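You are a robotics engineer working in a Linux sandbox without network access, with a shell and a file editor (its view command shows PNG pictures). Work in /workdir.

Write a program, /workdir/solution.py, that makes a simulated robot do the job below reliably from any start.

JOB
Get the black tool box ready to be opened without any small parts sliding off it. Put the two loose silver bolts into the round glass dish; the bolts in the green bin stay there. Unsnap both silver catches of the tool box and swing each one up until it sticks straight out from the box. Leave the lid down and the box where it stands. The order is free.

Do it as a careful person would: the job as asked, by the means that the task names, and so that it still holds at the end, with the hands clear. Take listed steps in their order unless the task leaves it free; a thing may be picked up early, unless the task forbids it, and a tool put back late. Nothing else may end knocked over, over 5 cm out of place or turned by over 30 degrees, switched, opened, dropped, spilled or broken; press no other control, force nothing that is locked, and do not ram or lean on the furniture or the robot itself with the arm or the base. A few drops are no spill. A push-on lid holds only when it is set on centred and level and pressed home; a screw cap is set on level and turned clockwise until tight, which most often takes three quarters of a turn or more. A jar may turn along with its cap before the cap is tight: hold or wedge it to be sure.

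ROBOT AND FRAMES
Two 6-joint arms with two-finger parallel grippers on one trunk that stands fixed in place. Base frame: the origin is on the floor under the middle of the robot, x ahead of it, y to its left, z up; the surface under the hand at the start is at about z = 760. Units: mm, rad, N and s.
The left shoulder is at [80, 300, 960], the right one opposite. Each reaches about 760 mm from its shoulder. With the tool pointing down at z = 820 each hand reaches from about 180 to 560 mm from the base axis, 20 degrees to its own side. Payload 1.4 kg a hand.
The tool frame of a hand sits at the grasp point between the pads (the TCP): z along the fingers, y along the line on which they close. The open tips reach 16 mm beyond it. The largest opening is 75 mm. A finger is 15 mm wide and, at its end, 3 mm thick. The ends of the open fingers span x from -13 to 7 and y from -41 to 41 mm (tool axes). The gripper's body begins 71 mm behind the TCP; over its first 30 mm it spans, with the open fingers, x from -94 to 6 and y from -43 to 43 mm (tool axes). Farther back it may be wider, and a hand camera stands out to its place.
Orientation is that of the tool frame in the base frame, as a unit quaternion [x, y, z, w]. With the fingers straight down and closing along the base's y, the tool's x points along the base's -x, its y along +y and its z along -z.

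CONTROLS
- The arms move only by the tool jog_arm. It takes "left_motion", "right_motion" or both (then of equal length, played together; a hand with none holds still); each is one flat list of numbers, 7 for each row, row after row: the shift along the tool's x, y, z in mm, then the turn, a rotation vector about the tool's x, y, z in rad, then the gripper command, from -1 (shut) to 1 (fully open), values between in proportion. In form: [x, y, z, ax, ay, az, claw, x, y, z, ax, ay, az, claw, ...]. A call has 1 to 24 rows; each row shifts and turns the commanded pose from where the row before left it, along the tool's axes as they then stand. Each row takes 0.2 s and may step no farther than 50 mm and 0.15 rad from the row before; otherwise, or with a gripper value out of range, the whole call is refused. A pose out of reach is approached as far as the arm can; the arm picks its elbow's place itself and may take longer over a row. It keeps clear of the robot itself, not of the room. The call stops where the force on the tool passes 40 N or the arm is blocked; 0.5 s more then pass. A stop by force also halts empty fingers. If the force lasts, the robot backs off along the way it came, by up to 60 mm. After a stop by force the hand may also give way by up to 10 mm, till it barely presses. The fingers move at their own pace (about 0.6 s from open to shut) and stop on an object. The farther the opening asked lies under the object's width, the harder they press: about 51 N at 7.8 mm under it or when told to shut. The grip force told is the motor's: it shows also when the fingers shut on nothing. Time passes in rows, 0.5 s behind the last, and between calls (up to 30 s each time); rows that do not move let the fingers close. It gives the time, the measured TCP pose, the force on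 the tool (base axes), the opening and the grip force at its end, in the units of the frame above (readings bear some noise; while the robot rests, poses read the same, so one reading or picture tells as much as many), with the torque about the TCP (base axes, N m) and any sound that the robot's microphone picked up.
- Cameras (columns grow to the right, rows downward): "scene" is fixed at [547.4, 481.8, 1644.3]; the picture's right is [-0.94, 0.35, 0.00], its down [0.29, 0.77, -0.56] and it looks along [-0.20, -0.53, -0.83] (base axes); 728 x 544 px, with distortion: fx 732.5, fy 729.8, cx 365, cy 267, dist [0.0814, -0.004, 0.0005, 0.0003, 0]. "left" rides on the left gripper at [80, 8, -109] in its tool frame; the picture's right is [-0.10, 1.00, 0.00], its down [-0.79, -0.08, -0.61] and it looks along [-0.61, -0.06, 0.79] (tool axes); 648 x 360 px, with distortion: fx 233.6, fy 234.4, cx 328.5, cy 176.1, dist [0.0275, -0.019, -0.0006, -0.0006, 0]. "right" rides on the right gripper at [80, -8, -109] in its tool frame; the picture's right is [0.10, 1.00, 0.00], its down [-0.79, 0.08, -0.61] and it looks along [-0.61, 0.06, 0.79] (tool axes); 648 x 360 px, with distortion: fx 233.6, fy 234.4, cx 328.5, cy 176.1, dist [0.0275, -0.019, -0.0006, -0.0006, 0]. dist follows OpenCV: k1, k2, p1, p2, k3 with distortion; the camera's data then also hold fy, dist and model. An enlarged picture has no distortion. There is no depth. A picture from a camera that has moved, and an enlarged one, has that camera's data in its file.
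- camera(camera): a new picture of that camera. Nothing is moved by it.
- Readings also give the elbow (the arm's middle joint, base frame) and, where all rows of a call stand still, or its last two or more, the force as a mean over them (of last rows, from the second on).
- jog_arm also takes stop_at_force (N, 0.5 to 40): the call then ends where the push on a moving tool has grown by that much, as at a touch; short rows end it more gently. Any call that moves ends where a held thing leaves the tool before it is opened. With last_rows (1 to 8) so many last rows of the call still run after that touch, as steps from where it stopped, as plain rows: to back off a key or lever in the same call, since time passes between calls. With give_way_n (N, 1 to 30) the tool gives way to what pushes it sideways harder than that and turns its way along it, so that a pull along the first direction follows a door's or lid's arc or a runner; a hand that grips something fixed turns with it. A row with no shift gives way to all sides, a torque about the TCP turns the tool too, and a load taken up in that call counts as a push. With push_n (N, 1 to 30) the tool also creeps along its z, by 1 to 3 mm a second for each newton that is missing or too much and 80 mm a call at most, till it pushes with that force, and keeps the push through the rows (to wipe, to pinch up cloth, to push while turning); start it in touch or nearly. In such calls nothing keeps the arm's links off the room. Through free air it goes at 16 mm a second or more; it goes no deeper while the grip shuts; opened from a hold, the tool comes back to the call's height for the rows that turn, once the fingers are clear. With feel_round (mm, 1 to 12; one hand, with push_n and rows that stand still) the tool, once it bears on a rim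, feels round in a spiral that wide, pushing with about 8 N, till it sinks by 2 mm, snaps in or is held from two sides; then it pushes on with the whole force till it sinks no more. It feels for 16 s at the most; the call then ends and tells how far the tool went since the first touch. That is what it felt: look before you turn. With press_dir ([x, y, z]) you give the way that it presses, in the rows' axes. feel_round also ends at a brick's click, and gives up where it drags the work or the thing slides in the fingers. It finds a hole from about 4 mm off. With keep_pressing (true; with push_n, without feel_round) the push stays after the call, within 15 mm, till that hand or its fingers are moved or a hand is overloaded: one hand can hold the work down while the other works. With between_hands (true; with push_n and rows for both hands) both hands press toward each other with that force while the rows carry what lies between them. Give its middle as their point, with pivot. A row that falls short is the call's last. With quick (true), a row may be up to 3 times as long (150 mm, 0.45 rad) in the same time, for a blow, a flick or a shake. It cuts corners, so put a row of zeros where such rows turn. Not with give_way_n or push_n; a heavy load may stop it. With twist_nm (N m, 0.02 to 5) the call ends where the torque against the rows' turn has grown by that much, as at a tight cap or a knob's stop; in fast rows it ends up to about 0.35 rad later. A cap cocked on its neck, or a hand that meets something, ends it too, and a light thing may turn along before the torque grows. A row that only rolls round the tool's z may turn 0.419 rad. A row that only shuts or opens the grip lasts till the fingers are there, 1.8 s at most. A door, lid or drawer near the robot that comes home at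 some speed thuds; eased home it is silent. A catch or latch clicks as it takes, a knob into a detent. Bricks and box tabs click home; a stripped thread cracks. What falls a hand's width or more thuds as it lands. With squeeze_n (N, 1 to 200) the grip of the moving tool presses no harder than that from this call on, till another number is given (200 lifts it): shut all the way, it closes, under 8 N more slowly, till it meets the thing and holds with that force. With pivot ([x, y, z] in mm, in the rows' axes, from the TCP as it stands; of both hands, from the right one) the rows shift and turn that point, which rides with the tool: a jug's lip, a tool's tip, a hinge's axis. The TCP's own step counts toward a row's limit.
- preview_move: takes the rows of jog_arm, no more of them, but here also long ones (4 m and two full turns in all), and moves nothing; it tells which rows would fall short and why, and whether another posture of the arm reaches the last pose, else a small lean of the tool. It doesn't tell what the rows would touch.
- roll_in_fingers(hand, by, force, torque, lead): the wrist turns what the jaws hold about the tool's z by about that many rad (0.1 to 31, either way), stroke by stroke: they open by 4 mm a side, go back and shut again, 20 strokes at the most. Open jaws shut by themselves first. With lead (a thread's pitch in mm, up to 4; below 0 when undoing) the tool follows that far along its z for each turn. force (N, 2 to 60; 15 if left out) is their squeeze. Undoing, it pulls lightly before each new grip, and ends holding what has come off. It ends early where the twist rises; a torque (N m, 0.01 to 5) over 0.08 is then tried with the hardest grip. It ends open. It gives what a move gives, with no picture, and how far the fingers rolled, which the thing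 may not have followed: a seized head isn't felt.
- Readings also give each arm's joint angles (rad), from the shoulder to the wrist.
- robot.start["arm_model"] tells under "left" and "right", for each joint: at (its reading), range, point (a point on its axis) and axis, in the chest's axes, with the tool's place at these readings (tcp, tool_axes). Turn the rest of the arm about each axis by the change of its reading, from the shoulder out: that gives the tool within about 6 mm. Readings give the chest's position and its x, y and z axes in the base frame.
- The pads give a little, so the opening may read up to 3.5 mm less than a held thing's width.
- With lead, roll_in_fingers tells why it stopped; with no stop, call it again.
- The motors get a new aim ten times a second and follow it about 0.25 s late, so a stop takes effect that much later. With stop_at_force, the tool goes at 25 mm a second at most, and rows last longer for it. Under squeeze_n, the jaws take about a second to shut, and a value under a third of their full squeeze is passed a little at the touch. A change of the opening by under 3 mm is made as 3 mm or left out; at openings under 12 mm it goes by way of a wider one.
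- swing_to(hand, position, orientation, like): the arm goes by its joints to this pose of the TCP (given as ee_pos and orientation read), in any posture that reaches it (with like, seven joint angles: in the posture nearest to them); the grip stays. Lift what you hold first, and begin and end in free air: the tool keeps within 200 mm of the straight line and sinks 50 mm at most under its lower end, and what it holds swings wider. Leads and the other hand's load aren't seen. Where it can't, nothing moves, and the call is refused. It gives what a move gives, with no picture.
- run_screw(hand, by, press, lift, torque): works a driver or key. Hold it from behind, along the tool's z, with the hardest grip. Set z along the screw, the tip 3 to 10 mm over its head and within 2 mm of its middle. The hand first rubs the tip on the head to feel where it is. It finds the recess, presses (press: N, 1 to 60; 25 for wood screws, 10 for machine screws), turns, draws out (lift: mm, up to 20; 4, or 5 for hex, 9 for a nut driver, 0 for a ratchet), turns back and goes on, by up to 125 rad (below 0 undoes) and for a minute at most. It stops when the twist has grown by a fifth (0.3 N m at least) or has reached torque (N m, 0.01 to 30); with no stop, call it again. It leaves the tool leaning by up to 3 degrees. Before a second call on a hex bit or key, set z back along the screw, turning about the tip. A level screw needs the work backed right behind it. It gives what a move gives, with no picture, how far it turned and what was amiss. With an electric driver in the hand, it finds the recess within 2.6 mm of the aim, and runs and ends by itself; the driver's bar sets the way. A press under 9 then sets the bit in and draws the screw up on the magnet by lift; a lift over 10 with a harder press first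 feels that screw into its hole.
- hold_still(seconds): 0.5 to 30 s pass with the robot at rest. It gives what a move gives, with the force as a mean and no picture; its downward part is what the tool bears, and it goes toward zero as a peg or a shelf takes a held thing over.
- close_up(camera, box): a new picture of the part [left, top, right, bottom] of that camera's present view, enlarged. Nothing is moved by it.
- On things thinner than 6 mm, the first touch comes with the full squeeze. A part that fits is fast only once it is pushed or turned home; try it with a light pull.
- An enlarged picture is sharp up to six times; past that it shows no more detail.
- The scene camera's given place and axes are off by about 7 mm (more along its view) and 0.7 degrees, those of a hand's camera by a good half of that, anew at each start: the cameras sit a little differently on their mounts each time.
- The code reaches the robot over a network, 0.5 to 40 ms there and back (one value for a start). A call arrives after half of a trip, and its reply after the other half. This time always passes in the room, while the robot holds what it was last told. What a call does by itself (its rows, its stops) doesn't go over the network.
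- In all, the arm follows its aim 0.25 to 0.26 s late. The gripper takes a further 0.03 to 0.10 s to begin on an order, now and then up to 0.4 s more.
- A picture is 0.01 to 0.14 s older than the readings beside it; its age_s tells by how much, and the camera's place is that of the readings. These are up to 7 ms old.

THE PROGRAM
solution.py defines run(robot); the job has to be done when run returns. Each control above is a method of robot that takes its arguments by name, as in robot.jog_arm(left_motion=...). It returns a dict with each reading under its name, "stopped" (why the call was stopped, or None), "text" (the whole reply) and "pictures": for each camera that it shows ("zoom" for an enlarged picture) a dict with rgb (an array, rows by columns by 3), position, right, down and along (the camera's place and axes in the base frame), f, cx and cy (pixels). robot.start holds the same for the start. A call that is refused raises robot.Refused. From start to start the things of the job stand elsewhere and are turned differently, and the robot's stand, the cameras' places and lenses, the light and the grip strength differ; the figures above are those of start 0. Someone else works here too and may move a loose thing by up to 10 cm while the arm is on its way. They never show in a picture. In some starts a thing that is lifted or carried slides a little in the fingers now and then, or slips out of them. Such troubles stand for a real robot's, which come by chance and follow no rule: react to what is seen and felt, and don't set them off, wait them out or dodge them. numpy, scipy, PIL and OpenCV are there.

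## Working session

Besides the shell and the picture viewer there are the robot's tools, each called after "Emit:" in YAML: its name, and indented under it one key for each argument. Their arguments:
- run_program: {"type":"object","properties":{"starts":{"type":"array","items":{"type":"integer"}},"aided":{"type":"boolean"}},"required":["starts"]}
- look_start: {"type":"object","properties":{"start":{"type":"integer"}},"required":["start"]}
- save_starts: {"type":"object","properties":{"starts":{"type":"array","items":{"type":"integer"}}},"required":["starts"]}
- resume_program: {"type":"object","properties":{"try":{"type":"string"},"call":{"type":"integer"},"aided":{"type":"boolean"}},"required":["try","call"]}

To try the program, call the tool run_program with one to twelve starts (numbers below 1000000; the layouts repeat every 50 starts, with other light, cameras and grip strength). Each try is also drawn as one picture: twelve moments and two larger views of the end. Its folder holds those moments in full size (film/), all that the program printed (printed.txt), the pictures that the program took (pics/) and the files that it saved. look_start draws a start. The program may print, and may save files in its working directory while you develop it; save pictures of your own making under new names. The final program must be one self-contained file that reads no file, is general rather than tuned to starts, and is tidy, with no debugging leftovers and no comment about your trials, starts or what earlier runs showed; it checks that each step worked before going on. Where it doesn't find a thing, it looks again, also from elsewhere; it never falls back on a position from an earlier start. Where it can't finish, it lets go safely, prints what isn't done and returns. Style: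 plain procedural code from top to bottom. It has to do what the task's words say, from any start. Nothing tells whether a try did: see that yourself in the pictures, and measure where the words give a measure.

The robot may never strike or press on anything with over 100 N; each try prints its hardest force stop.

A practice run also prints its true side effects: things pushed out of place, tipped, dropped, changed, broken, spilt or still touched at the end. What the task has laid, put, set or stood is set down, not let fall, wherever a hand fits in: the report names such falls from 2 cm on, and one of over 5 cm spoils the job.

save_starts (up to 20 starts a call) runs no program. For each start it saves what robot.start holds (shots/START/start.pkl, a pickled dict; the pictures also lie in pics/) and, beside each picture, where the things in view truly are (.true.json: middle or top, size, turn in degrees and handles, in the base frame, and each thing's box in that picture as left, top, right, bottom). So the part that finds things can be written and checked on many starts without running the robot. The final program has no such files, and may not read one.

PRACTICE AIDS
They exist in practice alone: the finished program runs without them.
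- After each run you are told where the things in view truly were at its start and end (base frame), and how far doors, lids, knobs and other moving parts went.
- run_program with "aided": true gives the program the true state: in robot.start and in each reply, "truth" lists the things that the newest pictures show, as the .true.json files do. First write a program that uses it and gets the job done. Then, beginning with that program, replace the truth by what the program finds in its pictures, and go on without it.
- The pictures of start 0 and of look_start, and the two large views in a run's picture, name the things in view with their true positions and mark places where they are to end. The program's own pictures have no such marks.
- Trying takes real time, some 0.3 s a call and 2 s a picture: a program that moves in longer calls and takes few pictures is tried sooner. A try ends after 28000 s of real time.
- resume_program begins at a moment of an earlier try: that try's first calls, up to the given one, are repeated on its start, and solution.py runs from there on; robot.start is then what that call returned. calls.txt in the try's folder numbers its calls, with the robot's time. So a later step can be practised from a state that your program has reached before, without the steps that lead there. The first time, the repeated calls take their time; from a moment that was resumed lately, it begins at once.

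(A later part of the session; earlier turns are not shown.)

```bash
cd /workdir/dev && cat plan.py task.py
```

```text
# ---------------------------------------------------------------- choosing poses
def short_of(value, wanted, scale):
    return (np.maximum(wanted - value, 0) / scale) ** 2


def bearing_of(arm, point):
    root = into_box(arm["x"], arm["root"], np.eye(3))[0]
    return np.degrees(np.arctan2(point[1] - root[1], point[0] - root[0]))


def reach_cost(arm, pos, axes):
    """A cost for poses near the end of the arm's reach or of a joint's range; very high beyond."""
    yaw = turn(2, arm["x"][3])
    true, stretch = inverse(arm, pos @ yaw.T + arm["x"][:3], yaw @ axes)
    room = np.minimum(true - arm["limits"][:, 0], arm["limits"][:, 1] - true) - np.abs(arm["x"][JOINT_PART])
    cost = short_of(stretch, 10, 5) + short_of(room, 0.2, 0.15).sum(-1)
    return cost + short_of(stretch, 1.5, 0.1) + short_of(room, 0.06, 0.005).sum(-1)


def pinch_pose(bolt, axes, along, aside, opening):
    """TCP for taking a bolt at a place along it, with the lower fingertip on the surface under it."""
    close = axes[..., 1] * np.where(axes[..., 2:, 1] < 0, -1, 1)
    slope, sideways = close[..., 2], unit(close * [1, 1, 0])
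    down = unit(close * slope[..., None] - [0, 0, 1])
    corner = 0.5 + 6.5 * np.clip(4 * (down * axes[..., 0]).sum(-1), -1, 1)
    tip = axes[..., 0] * corner[..., None] + axes[..., 2] * 16
    drop = np.maximum(6 * axes[..., 2, 0], -7 * axes[..., 2, 0]) - 16 * axes[..., 2, 2]
    tip_height = drop + slope * (SHANK_RADIUS + 3) + tip[..., 2]
    # With a sloping pinch, the lower finger goes a little past the bolt's place to be sure to get under it.
    past = (BOLT_AXIS_Z - tip_height) * slope / np.sqrt(1.001 - slope ** 2) + 3 * slope
    pos = bolt["pos"] + np.multiply.outer(along, bolt_axis(bolt)) + sideways * (past + aside)[..., None] - tip
    pos[..., 2] = bolt["pos"][2] - BOLT_AXIS_Z + drop + slope * (opening / 2 + 3)
    return pos


def held_place(bolt, pos, axes, along):
    """The middle and the axis of a bolt in the tool's frame once the pads have shut on it."""
    grip = ((bolt["pos"] + np.multiply.outer(along, bolt_axis(bolt)) - pos)[..., None, :] @ axes)[..., 0, :]
    axis = unit(bolt_turn(bolt["yaw"])[:, 0] @ axes * [1, 0, 1])
    return grip * [1, 0, 1] - np.asarray(along)[..., None] * axis, axis


def plan_pinch(job, arm, bolt):
    """The best way for an arm to take a bolt."""
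    bearing = bearing_of(arm, bolt["pos"])

    def axes_of(heading, tilt, roll):
        return facing(bearing + heading * np.interp(tilt, (0, 40), (3, 1)), tilt, roll)

    def cost_of(trials):
        heading, tilt, roll, along, aside, opening = trials.T
        axes = axes_of(heading, tilt, roll)
        slope = np.degrees(np.arcsin(np.abs(axes[:, 2, 1])))
        skew = np.degrees(np.arcsin(np.abs(unit(axes[:, :, 1] * [1, 1, 0]) @ bolt_axis(bolt))))
        wide, shut = (pinch_pose(bolt, axes, along, aside, width) for width in (opening, 2 * SHANK_RADIUS))
        cost = (slope / 25) ** 2 + (skew / 22) ** 2 + ((along + 2) / 14) ** 2 + (tilt / 80) ** 2 + (aside / 4) ** 2
        cost += short_of(-slope, -52, 2) + short_of(-skew, -45, 4) + short_of(aside, 0, 4 - slope / 20)
        cost += reach_cost(arm, wide, axes) + ((opening - 34) / 20) ** 2
        for place, tried in job["misses"]:
            cost += 4 * (np.linalg.norm(place - bolt["pos"]) < 15) * ((axes * tried).sum((1, 2)) > 2.9)
        k = np.argsort(cost)[:1500]
        gap = np.minimum(clearance(job, arm, wide[k], axes[k], opening[k], [bolt], tips_down=True),
                         clearance(job, arm, shut[k], axes[k], 2 * SHANK_RADIUS, [bolt], tips_down=True))
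        room = bolt_distance(place_points(wide[k], axes[k], hand_spheres(arm, opening[k])[0]), bolt).min(-1)
        middle, axis = held_place(bolt, shut[k], axes[k], along[k])
        head = np.linalg.norm(FINGER[FINGER[:, 1] == 0] - (middle - 24 * axis)[:, None], axis=-1).min(-1) - HEAD_RADIUS
        total = cost + 1e4
        total[k] = cost[k] + sum(short_of(mm, 8, 3) + short_of(mm, 2, 0.5) for mm in (gap, room)) + short_of(head, 5, 2)
        return total

    best, cost = best_choice(cost_of, (-55, 0, -118, -14, -6, 16), (55, 75, 118, 24, 6, 44), 40000)
    return {"arm": arm, "bolt": bolt, "axes": axes_of(*best[:3]), "along": best[3], "aside": best[4],
            "opening": best[5], "cost": cost}


def bolt_spheres(middle, axis):
    """Rows of centre and radius that cover a bolt, head first."""
    return [(*(middle + along * axis), radius) for along, radius in ((-23, HEAD_RADIUS), (-8, 6), (8, 6), (24, 6))]


def plan_release(job, arm, place, aside):
    """TCP and tool axes that lay the held bolt down near a place, as level and as clear of everything as can be."""
    load = np.array(arm["load"])[:, :3]
    bearing, axis, middle = bearing_of(arm, place), unit(load[-1] - load[0]), load.mean(0)
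    centres, radii = hand_spheres(arm, RELEASE_OPENING)
    low = centres[:, 2] > -35

    def pose_of(trials):
        heading, tilt, roll = np.moveaxis(trials[..., :3], -1, 0)
        axes = facing(bearing + heading * np.interp(tilt, (0, 40), (3, 1)), tilt, roll)
        pos = place - axes @ middle + trials[..., 3:] @ np.eye(3)[:2]
        pos[..., 2] = place[2] - (axes[..., 2, :] @ centres[low].T - radii[low]).min(-1)
        return pos, axes

    def cost_of(trials):
        pos, axes = pose_of(trials)
        cost = (np.degrees(np.arcsin(axes[:, 2] @ axis)) / 8) ** 2 + (trials[:, 1] / 60) ** 2 + (trials[:, 2] / 120) ** 2
        cost += (np.degrees(np.arcsin(axes[:, 2, 1])) / 25) ** 2 + reach_cost(arm, pos, axes)
        cost += reach_cost(arm, pos + 45 * UP, axes)
        cost += short_of(np.abs(np.cross(axes @ axis, axes @ middle + pos - place)[:, 2]), aside, 2)
        k = np.argsort(cost)[:2000]
        gap = np.minimum(clearance(job, arm, pos[k], axes[k], RELEASE_OPENING, tips_down=True),
                         clearance(job, arm, pos[k] + 12 * UP, axes[k], RELEASE_OPENING, tips_down=True))
        total = cost + 1e4
        total[k] = cost[k] + short_of(gap, 10, 2.5) + short_of(gap, 2, 1)
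        return total

    return pose_of(best_choice(cost_of, (-55, 0, -118, -20, -20), (55, 70, 118, 20, 20), 40000)[0])


def above(arm, pos, axes, height):
    """A place at a height above pos, drawn in toward the shoulder as far as the reach demands."""
    inward = unit((into_box(arm["x"], arm["root"], np.eye(3))[0] - pos) * [1, 1, 0])
    places = pos + height * UP + np.outer(np.arange(0, 60, 2), inward)
    return places[solve(arm, places, axes, spare=2.0)[1].argmax()]


# ---------------------------------------------------------------- looking around
def outward(arm):
    return -1.0 if arm["name"] == "right" else 1.0


def go_home(job, arm):
    """Take the open hand to a place clear of everything, from where it overlooks the table beside the box."""
    return travel(job, arm, *into_box(arm["x"], np.array([300, 330 * outward(arm), 1030]), facing(0, 26)), 75)


def look_from(job, arm, target, back, heading, tilt, roll=0.0):
    """A view with the hand turned to a heading and a target this far ahead of the fingers; None if out of reach."""
    axes = facing(heading, tilt, roll)
    sight = unit(axes @ [-0.35, 0, 1])
    pos = np.asarray(target) - back * sight - axes @ arm["lens"]
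    if clearance(job, arm, pos, axes, 75) > 15 and travel(job, arm, pos, axes, 75):
        return look(job, arm)
    return None


def calibrate(job, arm):
    """Learn the errors of an arm's readings from looking at the box in quite different postures."""
    if arm["calibrated"]:
        return
    side, placed = outward(arm), 0
    root = into_box(arm["x"], arm["root"], np.eye(3))[0]
    for out, height, swing, tilt, roll in ((380, 150, -8, 60, 0), (390, 300, 15, 44, -25), (420, 320, -5, 42, 30),
                                           (330, 260, 5, 48, 0), (350, 330, 20, 38, 0)):
        target = np.array([-40, 50 * side])
        pos = np.r_[root[:2], height] + turn(2, np.radians(bearing_of(arm, target) + swing * side))[:, 0] * out
        axes = facing(np.degrees(np.arctan2(*(target - pos[:2])[::-1])), tilt, roll * side)
        if clearance(job, arm, pos, axes, 75) > 30 and travel(job, arm, pos, axes, 75):
            placed += look(job, arm)["placed"]
        if placed == 3:
            break
    if placed < 2:
        raise Stuck("the %s hand's camera does not recognise the tool box" % arm["name"])
    arm["calibrated"] = True


def around(point, reach):
    return point[0] - reach, point[1] - reach, point[0] + reach, point[1] + reach


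def spot_dish(job, view, area):
    """Note where a view shows the dish; the bolts in it go along."""
    centre, sure = find_dish(view, area)
    if sure < 0.5:
        return False
    for bolt in job["laid"]:
        bolt["pos"] = bolt["pos"] + centre - job["dish"]
    job["dish"] = centre
    return True


def table_views(job):
    """Views of the table beside the box from one place after another."""
    arm = job["right"]
    go_home(job, arm)
    yield look(job, arm)
    for x, y in ((-60, -330), (-60, -480), (50, -330), (50, -480), (-170, -330), (-170, -480)):
        view = look_from(job, arm, (x, y, 0), 330, bearing_of(arm, (x, y)), 12)
        if view:
            yield view


def locate_dish(job):
    if not any(spot_dish(job, view, TABLE_AREA) for view in table_views(job)):
        raise Stuck("the glass dish is not to be seen")


def count_laid(job, view):
    """Note the bolts that lie in the dish, from an enlarged part of a view of it; gives their number."""
    if not spot_dish(job, view, around(job["dish"], 120)):
        return 0
    dish = job["dish"]
    zoom = look_closer(job, job["right"], view, dish, DISH_RADIUS)
    found = find_bolts(zoom, around(dish, DISH_RADIUS), dish[2] + DISH_FLOOR, 3)
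    job["laid"] = [b for b in found if b["score"] > 0.6 and np.linalg.norm((b["pos"] - dish)[:2]) < DISH_RADIUS - 15][:2]
    return len(job["laid"])


def check_dish(job, expected):
    """Look into the dish from several sides until it shows the expected number of bolts."""
    arm, best = job["right"], []
    for swing, tilt in ((0, 15), (0, 25), (-30, 20), (30, 20), (0, 35)):
        view = look_from(job, arm, job["dish"], 230, bearing_of(arm, job["dish"]) + swing, tilt)
        if view and count_laid(job, view) > len(best):
            best = job["laid"]
        if view and len(best) >= expected:
            break
    job["laid"] = best


def find_loose_bolts(job):
    """The bolts on the lid as the scene camera or else a hand's camera shows them, or else on the table."""
    arm = job["right"]
    go_home(job, arm)
    found = [b for b in find_bolts(look_at_lid(job), LID_AREA, LID_Z, 4) if b["score"] > 0.68]
    for y, swing in ((-120, 0), (-20, -10), (80, 0)):
        view = None if found else look_from(job, arm, (-10, y, LID_Z), 300, bearing_of(arm, (0, y)) + swing, 35)
        if view:
            zoom = look_closer(job, arm, view, np.array([0, y, LID_Z]), 100)
            found = [b for b in find_bolts(zoom, LID_AREA, LID_Z, 3) if b["score"] > 0.68]
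    return found[:2]


# ---------------------------------------------------------------- the bolts
def choose_pinch(job):
    """The easiest bolt and the way to take it; the left hand only serves where the right one does not reach."""
    best = min((plan_pinch(job, job["right"], bolt) for bolt in job["bolts"]), key=lambda pinch: pinch["cost"])
    if best["cost"] > 20:
        other = min((plan_pinch(job, job["left"], bolt) for bolt in job["bolts"]), key=lambda pinch: pinch["cost"])
        best = other if other["cost"] + 10 < best["cost"] else best
    if best["cost"] > 250:
        raise Stuck("a bolt lies out of reach")
    return best


def pinch_place(pinch, opening):
    return pinch_pose(pinch["bolt"], pinch["axes"], pinch["along"], pinch["aside"], opening)


def in_sight(eye, bolt):
    """Whether a bolt can be seen from eye, steeply enough and past the handle."""
    points = bolt["pos"] + np.outer(np.linspace(-27, 27, 7), bolt_axis(bolt))
    hidden = np.any([passes_through(eye, points, part) for part in (*(HANDLE + [[-2], [2]]), BOX)], axis=0)
    return unit(eye - bolt["pos"])[2] > 0.25 and hidden.sum() < 3


def hover_over(job, pinch):
    """Bring the open fingers over the bolt and correct its place by the hand's camera; False if it has gone."""
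    arm, bolt, axes = pinch["arm"], pinch["bolt"], pinch["axes"]
    places = [above(arm, pinch_place(pinch, pinch["opening"]), axes, height) for height in (45, 75, 105)]
    places = [pos for pos in places if in_sight(pos + axes @ arm["lens"], bolt)] + places
    if not travel(job, arm, places[0], axes, pinch["opening"]):
        return False
    view = look(job, arm)
    if not in_sight(view["pose"][0], bolt):
        return True
    found = [b for b in find_bolts(view, around(bolt["pos"], 45), bolt["pos"][2] - BOLT_AXIS_Z, 2) if b["score"] > 0.62]
    seen = min(found, key=lambda b: np.linalg.norm(b["pos"] - bolt["pos"]), default=None)
    if seen is None:
        return False
    shift, sight = seen["pos"] - bolt["pos"], unit(view["pose"][0] - bolt["pos"])
    if np.linalg.norm(shift) > 18 or abs(np.sin(seen["yaw"] - bolt["yaw"])) > 0.3:
        return False
    # The flatter the view, the less it tells about the distance.
    level = unit(sight * [1, 1, 0])
    bolt["pos"] = seen["pos"] - level * (shift @ level) * (1 - sight[2] ** 2) / (1 + sight[2] ** 2)
    if np.cos(seen["yaw"] - bolt["yaw"]) < 0 and seen["flip"] > bolt["flip"]:
        bolt.update(yaw=seen["yaw"], flip=seen["flip"])
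        pinch.update(plan_pinch(job, arm, bolt))
        return hover_over(job, pinch)
    return True


def holds_bolt(job, arm):
    return 4.5 < opening_of(job, arm) < 23


def take_bolt(job, pinch):
    """Set the fingertips down beside the bolt, shut them along the surface and lift; True if it is held."""
    arm, bolt, axes, opening = (pinch[key] for key in ("arm", "bolt", "axes", "opening"))
    near = above(arm, pinch_place(pinch, opening), axes, 16)
    glide(job, arm, near, axes, 10)
    trim(job, arm, near, axes, height_weight=0.1)
    press = 11 * UP
    if glide(job, arm, pinch_place(pinch, opening) - press, axes, 5):
        glide(job, arm, pinch_place(pinch, 14) - press, axes, 5, (opening, 14))
        glide(job, arm, pinch_place(pinch, 10) - press, axes, 5)
        set_opening(job, arm, 0)
    if not holds_bolt(job, arm):
        set_opening(job, arm, opening)
    glide(job, arm, above(arm, pinch_place(pinch, 10), axes, 45), axes, 12)
    if arm["opening"] > 0 or not holds_bolt(job, arm):
        job["misses"].append((bolt["pos"], axes))
        return False
    arm["load"] = bolt_spheres(*held_place(bolt, pinch_place(pinch, 10), axes, pinch["along"]))
    job["bolts"] = [b for b in job["bolts"] if b is not bolt]
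    return True


def set_down(job, arm, pos, axes):
    """Lower the held bolt onto the surface, let go and rise."""
    glide(job, arm, pos + 27 * UP, axes, 10)
    trim(job, arm, pos + 27 * UP, axes, height_weight=0.1)
    glide(job, arm, pos - 5 * UP, axes, 5)
    job["short"] = hand_pose(job, arm)[0] - pos
    set_opening(job, arm, RELEASE_OPENING)
    arm["load"] = []
    glide(job, arm, above(arm, pos, axes, 55), axes, 12)


def carry_to_dish(job, arm):
    """Lay the held bolt in the dish, aiming by a look from just above it; False if it was lost on the way."""
    for _ in range(4):
        planned = job["dish"]
        pos, axes = plan_release(job, arm, planned + DISH_FLOOR * UP, 0 if job["laid"] else 11)
        arrived = travel(job, arm, above(arm, pos, axes, 50), axes)
        if not holds_bolt(job, arm):
            return False
        if not spot_dish(job, look(job, arm), around(planned, 130)):
            locate_dish(job)
        elif arrived and np.linalg.norm(job["dish"] - planned) < 20:
            set_down(job, arm, pos + job["dish"] - planned, axes)
            return True
    raise Stuck("the hand does not get over the dish")


def pass_on(job, arm):
    """Lay the bolt in the left hand on the front of the lid, where the right hand reaches it."""
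    pos, axes = plan_release(job, arm, np.array([-55, -20, LID_Z]), 0)
    if travel(job, arm, above(arm, pos, axes, 50), axes) and holds_bolt(job, arm):
        look(job, arm)
        set_down(job, arm, pos, axes)


def move_bolts(job):
    calibrate(job, job["right"])
    locate_dish(job)
    for _ in range(12):
        if len(job["laid"]) == 2:
            return
        job["bolts"] = find_loose_bolts(job)
        if not job["bolts"]:
            raise Stuck("no further loose bolt is to be seen")
        pinch = choose_pinch(job)
        arm = pinch["arm"]
        calibrate(job, arm)
        if hover_over(job, pinch) and take_bolt(job, pinch):
            expected = len(job["laid"]) + 1
            if arm["name"] == "left":
                pass_on(job, arm)
            else:
                carry_to_dish(job, arm)
                arm["load"] = []
                check_dish(job, expected)
        arm["load"] = []
        go_home(job, arm)
    raise Stuck("the bolts do not get into the dish")


# ---------------------------------------------------------------- the catches
def measure_catch(job, arm):
    """Note the angle of the catch on an arm's side, looking from a second place if the first is not clear."""
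    side, best = arm["name"], (0.0, 0.0)
    for swing, tilt in ((25, 42), (0, 48), (40, 35)):
        view = look_from(job, arm, catch_point(side, 45, np.array([0, 0, -25])), 250, -swing * outward(arm), tilt)
        if view:
            best = max(best, find_catch_angle(view, side), key=lambda fit: fit[1])
        if best[1] > 0.55:
            break
    if best[1] < 0.3:
        raise Stuck("the %s catch is not to be seen" % side)
    job["catches"][side] = best[0]
    return best[0]


def swing_catch(job, arm, degrees):
    """Turn the hand, with the catch in it, about the catch's hinge."""
    hinge = catch_point(arm["name"], 0, np.zeros(3))
    pos, axes = pose_at(arm, arm["aim"] - arm["lead"])
    spins = turn(1, np.radians(np.linspace(0, degrees, 2 + int(abs(degrees) / 3.5))[1:]))
    path, reached = solve(arm, hinge + spins @ (pos - hinge), spins @ axes)
    if reached[0]:
        play(job, arm, path[np.logical_and.accumulate(reached)] + arm["lead"])


def work_catch(job, arm, angle, shy):
    """Take the catch by its sides and swing it up as far as the hand can in one go; False if the grip missed."""
    side, snapped = arm["name"], angle < 12
    tilts = np.arange(72, 55, -2) if snapped else np.arange(80, 55, -2)
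    axes = facing(0, tilts)
    if snapped:
        pos = np.array([-105.5 - 0.5 * shy, CATCH_Y[side], 80 - shy]) - 16 * axes[..., 2]
    else:
        pos = catch_point(side, angle, np.array([-9.5, 0, -50])) - 6 * axes[..., 2]
    k = (solve(arm, pos, axes)[1] & solve(arm, pos - 55 * axes[..., 2], axes)[1]).argmax()
    pos, axes, tilt = pos[k], axes[k], tilts[k]
    if not travel(job, arm, pos - 55 * axes[:, 2], axes, 54):
        return False
    look(job, arm)
    for back in (25, 0):
        glide(job, arm, pos - back * axes[:, 2], axes, 8)
        trim(job, arm, pos - back * axes[:, 2], axes)
    set_opening(job, arm, 0)
    gripped = 25 < opening_of(job, arm) < 34
    job["grip"] = opening_of(job, arm), hand_pose(job, arm)[0] - pos
    if gripped:
        degrees = 35 if snapped else min(90 - angle, tilt - 15)
        swing_catch(job, arm, degrees)
        job["catches"][side] = angle + degrees
    set_opening(job, arm, 54)
    pos, axes = hand_pose(job, arm)
    glide(job, arm, pos - 50 * axes[:, 2] - [15, 0, 0], axes, 12)
    return gripped


def open_catch(job, arm):
    calibrate(job, arm)
    shy = 0
    for _ in range(7):
        angle = measure_catch(job, arm)
        if abs(angle - 90) < 6:
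            return
        if not work_catch(job, arm, angle, shy):
            shy = 3 if shy == 0 else -3 if shy == 3 else 0
    raise Stuck("the %s catch does not stick straight out" % arm["name"])


def run(robot):
    job = start_job(robot)
    for name, step in (("right", move_bolts), ("right", lambda job: open_catch(job, job["right"])),
                       ("left", lambda job: open_catch(job, job["left"]))):
        try:
            step(job)
        except (Stuck, robot.Refused) as trouble:
            print("Not done:", trouble)
        go_home(job, job[name])
```

```bash
cd /workdir && ls && cat mk.sh sv.py && cat dev/kin.py dev/geo.py dev/dbg.py dev/spy.py dev/rep.py; ls runs shots | head -80
```

```text
__pycache__
dev
mk.sh
mm.py
mont.py
pics
runs
shots
solution.py
start0
sv.py
tab.py
tab2.py
#!/bin/bash
cd /workdir; (for f in "$@"; do cat dev/$f.py; done) > solution.py
exec(open('/workdir/dev/rep.py').read())
ims=[]; cols,sc=int(sys.argv[1]),float(sys.argv[2])
for a in sys.argv[3:]:
    p,idx=a.split(':'); V=logged('runs/'+p.replace('_','_start'))
    for i in idx.split(','):
        v=V[int(i)]; ims.append(show(v,sc*min(1,400/v['clear'].shape[0])))
cv2.imwrite('/tmp/m.png',mont(ims,cols,1))
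import cv2
import numpy as np
from scipy.optimize import least_squares, minimize
from scipy.spatial.transform import Rotation

HANDS = ("right", "left")
JOINTS = [0, 1, 3, 4, 5, 6]              # the readings hold a dummy third joint

# Links of an arm in mm, with the arm pointing straight up.
SHOULDER = np.array([20.0, 0.0, 0.0])
UPPER_ARM = np.array([0.0, 0.0, 264.0])
FOREARM = np.array([-60.0, 0.0, 245.0])
WRIST = np.array([0.0, 0.0, 74.0])
HAND = np.array([44.0, 0.0, 166.3])


def turn(axis, angle):
    """Rotation matrices about x, y or z (0, 1, 2) for an angle or an array of angles."""
    angle = np.asarray(angle, float)
    i, j = (axis + 1) % 3, (axis + 2) % 3
    m = np.zeros(angle.shape + (3, 3))
    m[..., axis, axis] = 1
    m[..., i, i] = m[..., j, j] = np.cos(angle)
    m[..., j, i] = np.sin(angle)
    m[..., i, j] = -np.sin(angle)
    return m


def from_rotvec(v):
    return Rotation.from_rotvec(v).as_matrix()


def to_rotvec(m):
    return Rotation.from_matrix(m).as_rotvec()


def unit(v):
    return v / np.maximum(np.linalg.norm(v, axis=-1, keepdims=True), 1e-9)


def facing(heading, tilt, roll=0.0):
    """Tool axes from degrees: fingers tilted from straight down toward a heading, then rolled."""
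    return turn(2, np.radians(heading)) @ turn(1, np.radians(180.0 - tilt)) @ turn(2, np.radians(roll))


def forward(arm, q):
    """TCP and tool axes in the base frame for joint angles (last axis)."""
    pitch = np.cumsum(q[..., 1:4], axis=-1)
    swing, wrist = turn(2, q[..., 0]), turn(1, pitch[..., 2])
    reach = SHOULDER + turn(1, pitch[..., 0]) @ UPPER_ARM + turn(1, pitch[..., 1]) @ FOREARM + wrist @ WRIST
    axes = swing @ wrist @ turn(0, q[..., 4] - np.pi / 2) @ turn(2, q[..., 5])
    return arm["root"] + (swing @ reach[..., None])[..., 0] + axes @ HAND, axes


def inverse(arm, pos, axes):
    """Joint angles with the elbow up, and how many mm the arm could stretch farther."""
    centre = pos - axes @ HAND - arm["root"]
    swing = np.arctan2(centre[..., 1], centre[..., 0])
    m = turn(2, -swing) @ axes
    pitch = np.arctan2(m[..., 0, 2], m[..., 2, 2])
    pitch = np.where(pitch < -np.pi / 2, pitch + 2 * np.pi, pitch)
    out = np.hypot(centre[..., 0], centre[..., 1]) - SHOULDER[0] - WRIST[2] * np.sin(pitch)
    up = centre[..., 2] - WRIST[2] * np.cos(pitch)
    a, b, span = np.linalg.norm(UPPER_ARM), np.linalg.norm(FOREARM), np.hypot(out, up)
    bend = np.arccos(np.clip((span ** 2 - a * a - b * b) / (2 * a * b), -1, 1))
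    shoulder = np.arctan2(out, up) - np.arctan2(b * np.sin(bend), a + b * np.cos(bend))
    elbow = bend - np.arctan2(FOREARM[0], FOREARM[2])
    yaw = np.pi / 2 - np.arcsin(np.clip(m[..., 1, 2], -1, 1))
    roll = np.arctan2(m[..., 1, 0], m[..., 1, 1])
    return np.stack([swing, shoulder, elbow, pitch - shoulder - elbow, yaw, roll], axis=-1), a + b - span

def best_choice(cost_of, low, high, count):
    """The numbers between low and high with the least cost, by ever narrower random trials."""
    rng = np.random.default_rng(2)
    low, high = np.array(low, float), np.array(high, float)
    trials = rng.uniform(low, high, (count, len(low)))
    for spread, keep in ((0.06, 50), (0.03, 25), (0.015, 10), (0.007, 1)):
        costs = cost_of(trials)
        best = trials[np.argsort(costs)[:keep]]
        trials = np.repeat(best, count // 20 // keep + 4, 0)
        trials = np.vstack([best, np.clip(trials + rng.normal(0, spread, trials.shape) * (high - low), low, high)])
    return best[0], costs.min()



# The tool box in its own frame: origin on the table under its middle, x to its back, y to its left.
TABLE_Z = 760.0
BOX = np.array([[-100.0, -200.0, 0.8], [100.0, 200.0, 176.3]])
LID_Z = BOX[1, 2]
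HANDLE = np.array([[[-11.0, -69.0, 205.0], [11.0, 69.0, 214.0]],
                   [[-8.0, -68.0, LID_Z], [8.0, -55.0, 205.0]], [[-8.0, 55.0, LID_Z], [8.0, 68.0, 205.0]]])
CATCH_Y = {"right": -112.0, "left": 112.0}
CATCH_HINGE = np.array([-102.5, 0.0, 138.0])
CATCH_PLATE = np.array([[-10.7, -15.3, -59.7], [-10.7, 15.3, -59.7], [-10.7, 15.3, 2.0], [-10.7, -15.3, 2.0]])
BOLT_LENGTH, SHANK_RADIUS, HEAD_RADIUS, BOLT_AXIS_Z = 58.0, 5.0, 10.0, 7.0
DISH_RADIUS, DISH_HEIGHT, DISH_FLOOR = 44.3, 24.0, 4.0
UP = np.array([0.0, 0.0, 1.0])

# Outline of the finger on the +y side as its camera sees it: x, distance from the pad's face, z.
FINGER_OUTLINE = np.array([[7.5, 21.8, -50.0], [7.5, 6.5, -13.1], [7.5, 1.7, 14.0], [7.5, 0.0, 14.0],
                           [-9.8, 0.0, 14.0], [-39.2, 0.0, -30.0]])

LID_AREA, TABLE_AREA = (-115, -215, 115, 215), (-260, -620, 170, -225)
RELEASE_OPENING = 19.0
import pickle,sys,json,os,time,glob
sys.path.insert(0,'/workdir')
np.set_printoptions(precision=2,suppress=True,linewidth=200)
from mont import mont
def disp(view): return np.ascontiguousarray(np.clip(view['image'],0,255).astype(np.uint8)[...,::-1])
def dots(view,X,pose=None,sc=1.5,im=None,col=(0,255,0)):
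    if im is None:
        im=disp(view); im[view['clear']==0]//=2
        im=cv2.resize(im,None,fx=sc,fy=sc,interpolation=cv2.INTER_CUBIC)
    for u in project(view,X[:,:3],pose): cv2.circle(im,tuple(int(v) for v in np.round((u+.5)*sc-.5)),1,col,-1)
    return im
def box_truth(T):
    return np.r_[np.array([t for t in T if t['name']=='tool box'][0]['centre'][:2])+[4.5,0],760]
def mkarm(h): return dict(root=np.array([60,-300 if h=='right' else 300,960.]),name=h)
def readq(r,h):
    q=np.array(r[h+'_joint angles'])[JOINTS]
    return q if h=='right' else q*[-1,1,1,1,-1,-1]+[0,0,0,0,np.pi,0]
def true_bolts(T,org):
    return [dict(pos=np.array(t['centre'])-org,yaw=np.radians(t['yaw'])) for t in T if t['name']=='bolt']
def bolt_err(b,TB):
    t=min(TB,key=lambda t:np.linalg.norm(t['pos']-b['pos'])); d=b['pos']-t['pos']; a=bolt_axis(t)
    return '%.2f f%.2f (%.0f,%.0f,%.0f)'%(b['score'],b.get('flip',0),d@a,np.cross(a,d)[2],(np.degrees(b['yaw']-t['yaw'])+180)%360-180)
def say_pinch(job,arm,b,P):
    axes=P['axes']; slope=np.degrees(np.arcsin(abs(axes[2,1]))); skew=np.degrees(np.arcsin(abs(unit(axes[:,1]*[1,1,0])@bolt_axis(b))))
    p=pinch_pose(b,axes,P['along'],P['aside'],P['opening']); q,ok=solve(arm,p,axes,0)
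    room=bolt_distance(place_points(p,axes,hand_spheres(arm,P['opening'])[0]),b).min()
    return '%s c%.1f t%.0f sl%.0f sk%.0f s%.0f a%.0f op%.0f J5 %.0f J6 %.0f gap%.0f/%.0f'%(arm['name'][0],P['cost'],np.degrees(np.arccos(-axes[2,2])),slope,skew,P['along'],P['aside'],P['opening'],np.degrees(q[4])-90,np.degrees(q[5]),clearance(job,arm,p,axes,P['opening'],[b],True),room)
def draw_bolt(view,b,im,sc,col=(0,255,0)):
    E,S=bolt_model((view['pose'][0]-b['pos'])@bolt_turn(b['yaw']))
    return dots(view,b['pos']+E[:,:3]@bolt_turn(b['yaw']).T,sc=sc,im=im,col=col)
def crop_at(view,im,p,sc,r=90):
    u=((project(view,p[None])[0]+.5)*sc).astype(int); im=cv2.copyMakeBorder(im,r,r,r,r,cv2.BORDER_CONSTANT); u=np.clip(u,0,np.array(im.shape[1::-1])-2*r)
    return im[u[1]:u[1]+2*r,u[0]:u[0]+2*r].copy()
LID_AREA=(-115,-215,115,215)
def bolts_on_lid(v,limit=4): return find_bolts(v,LID_AREA,LID_Z,limit)
def replay(path):
    job,D=load(path); org=box_truth(D['start']['truth']); V=[]
    for l in D['log']:
        job['reading']=l['read']
        if l['cam']=='scene':
            v=make_view(l['pic']); est=job['scene']
        else:
            est=job[l['cam']]; v=hand_view(job,est,l['pic']); est['cov']=est['cov']+np.diag(np.r_[.3,.3,0,0,[.0015]*6,[0]*6]**2)
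        v['ok']=register(v,est,box_edges(camera_pose(v,est['x'])[0],HANDS)); v['pose']=camera_pose(v,est['x'])
        v.update(tag=l['tag'],cam=l['cam'],path=path,TB=true_bolts(l['truth'],org),dish=next(((np.array(t['centre'])-org)*[1,1,0] for t in l['truth'] if t['name']=='glass dish'),None))
        V.append(v)
    return V
def logged(path):
    job,D=load(path); org=box_truth(D['start']['truth']) if 'truth' in D['start'] else None; V=[]
    for i,l in enumerate(D['log']):
        job['reading']=l['read']
        if l['cam']=='scene': v=make_view(l['pic'])
        else: job[l['cam']]['x']=l['x']; v=hand_view(job,job[l['cam']],l['pic'])
        v['pose']=camera_pose(v,l['x']); v.update({k:l[k] for k in l if k not in('pic',)}); v.update(i=i,path=path,org=org)
        if l['truth']: v['TB']=true_bolts(l['truth'],org)
        V.append(v)
    return V
def show(v,sc=1.0):
    im=dots(v,box_edges(v['pose'][0],[]),sc=sc)
    dots(v,np.vstack(sum((cuboid_edges(p,v['pose'][0],8) for p in HANDLE),[])),sc=sc,im=im,col=(255,200,0))
    for b in v.get('found',[]): draw_bolt(v,b,im,sc,(0,0,255) if b['score']<.6 else (255,0,255))
    if 'catch' in v: dots(v,np.vstack(catch_edges(v['side'],v['catch'][0])),sc=sc,im=im,col=(0,0,255))
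    if 'dish' in v:
        for u in dish_outline(v,v['dish'][0][None],0)[0]: cv2.circle(im,tuple(int(a) for a in (u+.5)*sc),1,(255,0,0),-1)
    cv2.putText(im,'%s #%d %s'%(v['path'][9:],v['i'],v['tag']),(5,16),0,.5,(0,255,255),1)
    return im
LOG=[]; MOV=[]; NOTES=[]; STACK=[]; JOB={}
def note(*a):
    NOTES.append('%5.1f '%(JOB['job']['reading']['t'] if JOB else 0)+' '.join(str(np.round(x,1)) if isinstance(x,(np.ndarray,float)) else str(x) for x in a))
def wrap(name,after=None):
    f=globals()[name]
    def g(*a,**k):
        STACK.append(name)
        try: r=f(*a,**k)
        finally: STACK.pop()
        if after: after(r,*a,**k)
        return r
    globals()[name]=g
def after_play(r,job,arm,path,*a,**k):
    MOV.append(dict(h=arm['name'],path=path,q=joints(job,arm),ok=r,t=job['reading']['t'],f=job['reading'][arm['name']+'_force'],op=opening_of(job,arm),tag='/'.join(STACK)))
    if not r: note('STOP','/'.join(STACK),job['reading']['stopped'],[k for k in job['reading'] if 'reach' in k])
def fb(B): return ' '.join('[%.0f %.0f y%.0f s%.2f r%.2f f%.2f]'%(*b['pos'][:2],np.degrees(b['yaw'])%360,b['score'],b['rough'],b['flip']) for b in B)
def after_look(v,job,arm):
    LOG[-1]['x']=arm['x'].copy()
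    if not v['placed'] and 'calibrate' in STACK: note('look unplaced',v['fit'])
wrap('play',after_play); wrap('start_job',lambda job,r:JOB.update(job=job)); wrap('look',after_look)
wrap('look_closer',lambda v,job,arm,*a:LOG[-1].update(x=arm['x'].copy())); wrap('look_at_lid',lambda v,job:LOG[-1].update(x=job['scene']['x'].copy()))
wrap('find_bolts',lambda r,v,area,h,l:(LOG[-1].update(area=area,height=h,found=r),note('bolts',STACK[-1],'#%d'%(len(LOG)-1),fb(r))))
wrap('find_dish',lambda r,v,area:(LOG[-1].update(dish=r),note('dish',STACK[-2],'#%d'%(len(LOG)-1),r[0],'%.2f'%r[1])))
wrap('find_catch_angle',lambda r,v,side:(LOG[-1].update(catch=r,side=side),note('catch',side,'#%d'%(len(LOG)-1),'%.1f %.2f'%r)))
wrap('choose_pinch',lambda P,job:note('pinch',say_pinch(job,P['arm'],P['bolt'],P)))
wrap('take_bolt',lambda r,job,P:note('take',r,opening_of(job,P['arm'])))
wrap('hover_over',lambda r,job,P:r or note('hover False'))
wrap('set_down',lambda r,job,arm,pos,axes:note('down',job['short'],'tilt %.0f'%np.degrees(np.arccos(-axes[2,2]))))
wrap('work_catch',lambda r,job,arm,*a:note('work',r,*job.get('grip',())))
wrap('travel',lambda r,*a,**k:r or note('travel False','/'.join(STACK)))
for n in('calibrate','spot_dish','locate_dish','count_laid','check_dish','find_loose_bolts','carry_to_dish','measure_catch','swing_catch','trim','pass_on','go_home'): wrap(n)
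class Spy:
    def __init__(s,r): s.r=r; s.start=r.start; s.Refused=r.Refused
    def __getattr__(s,n):
        f=getattr(s.r,n)
        if n not in('camera','close_up'): return f
        def g(**k):
            r=f(**k); job=JOB['job']; p=dict(r['pictures'][k['camera'] if n=='camera' else 'zoom'])
            LOG.append(dict(cam=k['camera'],tag='/'.join(STACK),pic=p,truth=r.get('truth'),zoom=n!='camera',read={k:v for k,v in job['reading'].items() if k not in('pictures','text','truth')}))
            return r
        return g
_run=run
def run(robot):
    try: _run(Spy(robot))
    finally:
        pickle.dump(dict(start=robot.start,log=LOG,mov=MOV),open('log.pkl','wb')); open('notes.txt','w').write('\n'.join(NOTES)+'\n')
for f in ('kin','geo','reg','mot','see','find','plan','task','dbg'): exec(open(f'/workdir/dev/{f}.py').read())
os.chdir('/workdir')
class Fake: pass
def load(path):
    D=pickle.load(open(path+'/log.pkl','rb')); r=Fake(); r.start=D['start']; job=start_job(r); return job,D
runs:
003_start3
004_start3
005_start0
006_start0
007_start1
008_start1
008_start22
008_start3
008_start6
009_start1
010_start1
011_start1
012_start1
013_start0
013_start22
014_start104
014_start109
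014_start118
014_start12
014_start139
014_start28
014_start51
014_start53
014_start58
014_start65
014_start7
014_start87
015_start19
015_start2
015_start4
016_start11
016_start2
017_start19
017_start2

shots:
0
1
10
11
12
13
14
15
16
17
18
19
2
20
21
22
23
24
25
26
27
28
29
3
30
31
32
33
34
35
36
37
38
39
4
5
6
7
8
9
```

View /workdir/start0/pics/000_scene.png

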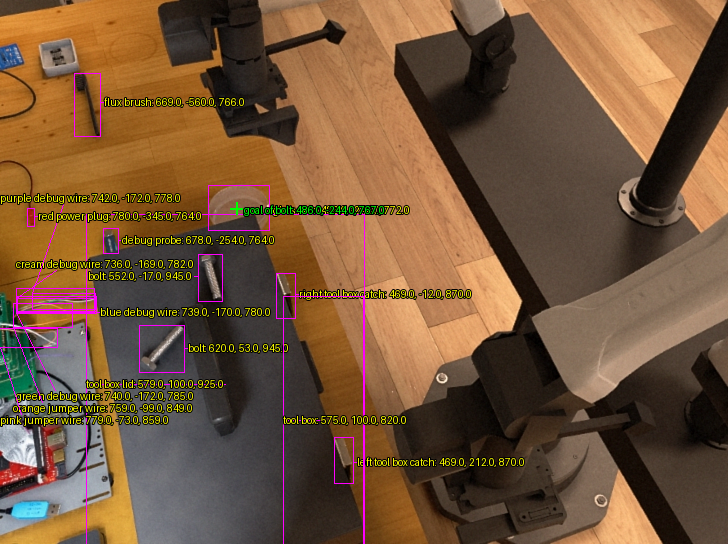

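```bash
cd /workdir && cat tab2.py; python3 tab2.py | head -60; cat runs/016_start11/notes.txt; ls runs/016_start11
```

```text
import json,glob,pickle,os,numpy as np
def things(s):
    T={}
    for c in ['scene','left','right']:
        for t in json.load(open(f'shots/{s}/pics/000_{c}.true.json'))['things']:
            T[(t['name'],tuple(t['centre']))]=t
    return list(T.values())
if __name__=='__main__':
  names=set()
  for s in sorted(int(x) for x in os.listdir('shots')):
    T=things(s)
    names|={t['name'] for t in T}
    box=[t for t in T if t['name']=='tool box'][0]
    dish=[t for t in T if t['name']=='glass dish']
    pr=[t for t in T if t['name']=='debug probe']
    o=f"{s:2d} box {box['centre'][:2]} {box['yaw']} "
    for t in T:
        if t['name']=='bolt':
            c=np.array(t['centre']); dr=np.hypot(c[0]-60,c[1]+300); dl=np.hypot(c[0]-60,c[1]-300)
            az=np.degrees(np.arctan2(c[1]+300,c[0]-60))
            o+=f"| rel {c[0]-box['centre'][0]:4.0f} {c[1]-box['centre'][1]:4.0f} z{c[2]:.0f} yaw {t['yaw']:4.0f} R {dr:3.0f} L {dl:3.0f} {'***' if min(dr,dl)>680 else '   '}"
    if dish: c=dish[0]['centre']; o+=f"| dish {c[:2]} R {np.hypot(c[0]-60,c[1]+300):.0f}"
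    if pr: o+=f" probe {np.array(pr[0]['centre'][:2])-box['centre'][:2]}"
    print(o)
  print(names)
 0 box [575.0, 100.0] -90.0 | rel  -23 -117 z945 yaw   89 R 568 L 585    | rel   45  -47 z945 yaw -141 R 662 L 612    | dish [486.0, -244.0] R 430 probe [ 103. -354.]
 1 box [625.0, 100.0] -90.0 | rel  -48  -32 z945 yaw -124 R 635 L 567    | rel   48 -185 z945 yaw  164 R 650 L 724    | dish [536.0, -321.0] R 476 probe [ 103. -354.]
 2 box [675.0, 50.0] -90.0 | rel  -74 -100 z945 yaw  124 R 596 L 644    | rel  -12 -103 z945 yaw -122 R 652 L 699    | dish [569.0, -349.0] R 511 probe [ 103. -354.]
 3 box [675.0, 0.0] -90.0 | rel   61   -3 z945 yaw  -58 R 738 L 741 ***| rel  -63   12 z945 yaw  -96 R 634 L 623    | dish [688.0, -425.0] R 640 probe [ 103. -354.]
 4 box [575.0, 0.0] -90.0 | rel   62 -166 z945 yaw   42 R 592 L 742    | rel   26  -80 z945 yaw  -85 R 584 L 661    | dish [494.0, -378.0] R 441 probe [ 103. -354.]
 5 box [675.0, 100.0] -90.0 | rel   63 -124 z945 yaw -139 R 732 L 751 ***| rel  -17 -100 z945 yaw  -66 R 669 L 669    | dish [625.0, -170.0] R 580 probe [ 103. -354.]
 6 box [575.0, 0.0] -90.0 | rel    8 -105 z945 yaw  157 R 558 L 661    | rel  -62   -6 z945 yaw  130 R 540 L 547    | dish [543.0, -337.0] R 484 probe [ 103. -354.]
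 7 box [625.0, 0.0] -90.0 | rel   48 -107 z945 yaw  -11 R 643 L 736    | rel  -74 -172 z943 yaw    3 R 507 L 681    | dish [599.0, -345.0] R 541
 8 box [625.0, 50.0] -90.0 | rel   55  -89 z945 yaw   -7 R 673 L 707    | rel  -51 -165 z945 yaw -145 R 546 L 661    | dish [667.0, -260.0] R 608 probe [ 103. -354.]
 9 box [575.0, 0.0] -90.0 | rel   36 -168 z945 yaw  -59 R 567 L 723    | rel   57  -69 z945 yaw  173 R 617 L 681    | dish [533.0, -423.0] R 489 probe [ 103. -354.]
10 box [625.0, 50.0] -90.0 | rel  -44  -32 z945 yaw   -7 R 610 L 592    | rel  -27 -142 z945 yaw -105 R 577 L 666    | dish [666.0, -315.0] R 606 probe [ 103. -354.]
11 box [625.0, 50.0] -90.0 | rel  -21  -30 z945 yaw  -98 R 631 L 612    | rel   -9 -103 z945 yaw  136 R 608 L 659    | dish [651.0, -253.0] R 593 probe [ 103. -354.]
12 box [625.0, 100.0] -90.0 | rel   42 -163 z945 yaw  135 R 652 L 707    | rel  -79 -148 z945 yaw  105 R 547 L 598    | dish [575.0, -247.0] R 518 probe [ 103. -354.]
13 box [625.0, 100.0] -90.0 | rel   -7 -174 z945 yaw  -77 R 602 L 672    | rel  -50  -71 z945 yaw   73 R 611 L 582    | dish [603.0, -246.0] R 546 probe [ 103. -354.]
14 box [675.0, 50.0] -90.0 | rel   16 -176 z945 yaw -129 R 655 L 761    | rel  -39  -93 z945 yaw   59 R 631 L 670    | dish [556.0, -246.0] R 499 probe [ 103. -354.]
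15 box [575.0, 50.0] -90.0 | rel    6 -160 z945 yaw   24 R 555 L 663    | rel  -66 -165 z945 yaw   81 R 486 L 611    | dish [579.0, -285.0] R 519 probe [ 103. -354.]
16 box [675.0, 50.0] -90.0 | rel   27 -104 z945 yaw   61 R 688 L 733 ***| rel  -79 -176 z945 yaw  -96 R 564 L 685    | dish [592.0, -381.0] R 538
17 box [575.0, 100.0] -90.0 | rel   20 -120 z945 yaw  112 R 604 L 623    | rel  -81  -70 z945 yaw  -96 R 545 L 511    | dish [451.0, -268.0] R 392 probe [ 103. -354.]
18 box [575.0, 50.0] -90.0 | rel  -38  -51 z945 yaw   71 R 563 L 564    | rel   25 -156 z945 yaw  127 R 574 L 676    | dish [526.0, -346.0] R 468 probe [ 103. -354.]
19 box [625.0, 100.0] -90.0 | rel   73  -69 z945 yaw  138 R 719 L 692 ***| rel  -44 -109 z945 yaw  -66 R 597 L 606    | dish [630.0, -269.0] R 571 probe [ 103. -354.]
20 box [625.0, 0.0] -90.0 | rel    0 -111 z945 yaw   12 R 596 L 699    | rel  -66  -89 z945 yaw  -84 R 542 L 633    | dish [569.0, -397.0] R 518
21 box [575.0, 0.0] -90.0 | rel    6 -157 z945 yaw  -20 R 540 L 693    | rel  -37  -21 z945 yaw -112 R 553 L 576    | dish [608.0, -316.0] R 548 probe [ 103. -354.]
22 box [675.0, 100.0] -90.0 | rel   82  -87 z945 yaw   31 R 764 L 754 ***| rel  -55 -171 z945 yaw   62 R 605 L 672    | dish [592.0, -250.0] R 534 probe [ 103. -354.]
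23 box [625.0, 50.0] -90.0 | rel  -11  -99 z945 yaw  -78 R 608 L 655    | rel  -68 -171 z945 yaw  145 R 528 L 651    | dish [605.0, -297.0] R 545 probe [ 103. -354.]
24 box [575.0, 100.0] -90.0 | rel   63  -33 z945 yaw  -51 R 685 L 623    | rel  -53  -41 z945 yaw -136 R 585 L 521    | dish [490.0, -286.0] R 430 probe [ 103. -354.]
25 box [575.0, 0.0] -90.0 | rel  -12  -98 z945 yaw   40 R 542 L 641    | rel   56  -33 z945 yaw   59 R 630 L 661    | dish [570.0, -424.0] R 525 probe [ 103. -354.]
26 box [675.0, 100.0] -90.0 | rel   64 -122 z945 yaw  131 R 734 L 751 ***| rel  -65  -77 z945 yaw -151 R 638 L 616    | dish [559.0, -239.0] R 503 probe [ 103. -354.]
27 box [575.0, 50.0] -90.0 | rel  -35  -34 z945 yaw -109 R 575 L 558    | rel  -52 -160 z945 yaw -177 R 500 L 618    | dish [612.0, -346.0] R 554 probe [ 103. -354.]
28 box [625.0, 50.0] -90.0 | rel   93 -105 z945 yaw   80 R 702 L 748 ***| rel  -43 -159 z945 yaw   47 R 556 L 663    | dish [589.0, -382.0] R 535 probe [ 103. -354.]
29 box [625.0, 50.0] -90.0 | rel   67  -83 z945 yaw  100 R 686 L 714 ***| rel  -47  -73 z945 yaw -134 R 587 L 610    | dish [576.0, -279.0] R 516 probe [ 103. -354.]
30 box [625.0, 0.0] -90.0 | rel   29 -104 z945 yaw -133 R 626 L 718    | rel  -51  -98 z945 yaw   62 R 552 L 650    | dish [632.0, -346.0] R 574 probe [ 103. -354.]
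31 box [625.0, 50.0] -90.0 | rel  -72 -182 z945 yaw -153 R 521 L 655    | rel  -60  -34 z945 yaw  -90 R 596 L 579    | dish [605.0, -382.0] R 551 probe [ 103. -354.]
32 box [625.0, 100.0] -90.0 | rel   68  -82 z945 yaw   46 R 708 L 693 ***| rel  -48  -72 z945 yaw  168 R 612 L 584    | dish [535.0, -218.0] R 482 probe [ 103. -354.]
33 box [575.0, 0.0] -90.0 | rel   21 -139 z945 yaw   76 R 560 L 693    | rel  -68  -15 z945 yaw  -46 R 530 L 547    | dish [580.0, -392.0] R 528 probe [ 103. -354.]
34 box [675.0, 50.0] -90.0 | rel   55  -81 z945 yaw   -9 R 722 L 747 ***| rel  -15 -142 z945 yaw  -68 R 635 L 717    | dish [576.0, -279.0] R 516 probe [ 103. -354.]
35 box [575.0, 100.0] -90.0 | rel    1  -87 z945 yaw  158 R 604 L 590    | rel  -62  -56 z945 yaw   98 R 569 L 520    | dish [494.0, -246.0] R 437 probe [ 103. -354.]
36 box [625.0, 100.0] -90.0 | rel  -78  -64 z945 yaw  104 R 592 L 554    | rel  -27 -125 z945 yaw  -95 R 604 L 629    | dish [626.0, -255.0] R 568 probe [ 103. -354.]
37 box [625.0, 0.0] -90.0 | rel   71  -32 z945 yaw  171 R 690 L 717 ***| rel  -42  -52 z945 yaw  -41 R 579 L 630    | dish [575.0, -397.0] R 524 probe [ 103. -354.]
38 box [675.0, 50.0] -90.0 | rel   26 -167 z945 yaw  141 R 667 L 765    | rel  -36  -87 z945 yaw   75 R 636 L 670    | dish [561.0, -257.0] R 503
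39 box [575.0, 50.0] -90.0 | rel   75 -152 z945 yaw   99 R 622 L 714    | rel  -68  -78 z945 yaw  -31 R 523 L 554    | dish [498.0, -293.0] R 438 probe [ 103. -354.]
{'pink jumper wire', 'purple debug wire', 'blue debug wire', 'green debug wire', 'bolt', 'right tool box catch', 'red power plug', 'glass dish', 'debug probe', 'tool box lid', 'purple wire', 'flux brush', 'cream debug wire', 'left tool box catch', 'orange jumper wire', 'long white jumper wire', 'small logic chip', 'tool box', 'USB dock'}
 14.8 dish locate_dish #3 [  23.8 -303.3    0.7] 0.83
 16.1 bolts find_loose_bolts #4 [-14 -104 y136 s1.15 r0.86 f0.38] [-25 -31 y264 s1.03 r0.76 f0.08] [-8 -33 y270 s0.54 r0.14 f0.04] [-9 14 y78 s0.49 r0.07 f0.05]
 16.1 pinch r c0.8 t59 sl9 sk7 s-2 a-0 op35 J5 55 J6 62 gap10/11
 27.8 bolts hover_over #5 [-5 -112 y137 s0.96 r0.95 f0.14] [38 -168 y88 s0.37 r0.23 f0.01]
 38.4 take True 8.3
 45.9 dish carry_to_dish #6 [  26.1 -300.6   -0.3] 0.60
 53.4 down [0.2 0.  1.2] tilt 52
 53.4 travel False check_dish
 56.0 dish count_laid #7 [  25.3 -302.8   -1.4] 0.81
 56.0 bolts count_laid #8 [26 -314 y205 s1.03 r0.92 f0.27]
 60.7 bolts find_loose_bolts #9 [-25 -30 y263 s1.03 r0.76 f0.09] [-8 -33 y270 s0.57 r0.15 f0.06] [-8 16 y81 s0.47 r0.06 f0.04]
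 60.7 pinch r c2.8 t46 sl20 sk0 s3 a-2 op22 J5 -21 J6 -53 gap6/6
 69.8 bolts hover_over #10 
 69.8 hover False
 74.5 bolts find_loose_bolts #11 [-59 -119 y260 s1.03 r0.71 f0.23] [-9 -6 y90 s0.53 r0.08 f0.02] [-118 200 y359 s0.31 r0.08 f0.01]
 74.5 pinch r c0.3 t39 sl3 sk3 s1 a-0 op34 J5 -28 J6 -52 gap45/11
 83.4 bolts hover_over #12 [-58 -116 y260 s1.14 r0.97 f0.22] [-62 -77 y178 s0.29 r0.25 f0.00]
 96.2 take True 8.5
103.0 dish carry_to_dish #13 [  24.8 -301.7   -0.8] 0.62
109.8 down [-0.1 -1.1  0.5] tilt 34
109.8 travel False check_dish
112.3 dish count_laid #14 [  25.9 -302.5   -1.6] 0.76
112.3 bolts count_laid #15 [27 -313 y205 s1.08 r0.97 f0.31] [17 -290 y210 s0.97 r0.93 f0.23] [7 -267 y31 s0.25 r0.06 f0.01]
121.3 catch right #16 0.0 0.96
135.6 work True 29.6 [-0.7 -1.5 -0.6]
138.0 catch right #18 28.1 0.97
157.0 work True 29.8 [-0.1 -0.8 -1.3]
159.7 catch right #20 89.7 0.55
175.3 catch left #24 4.2 0.89
189.6 work False 39.6 [ 0.3  0.5 -0.3]
192.5 catch left #26 4.2 0.89
207.4 work True 29.8 [-1.1 -0.1 -0.8]
209.8 catch left #28 33.4 0.94
226.4 work True 29.8 [-0.7  0.5 -2.9]
229.1 catch left #30 88.4 0.44
231.8 catch left #31 83.8 0.29
235.2 catch left #32 87.9 0.56
calls.txt
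film
film.png
log.pkl
notes.txt
pics
printed.txt
solution.py
```

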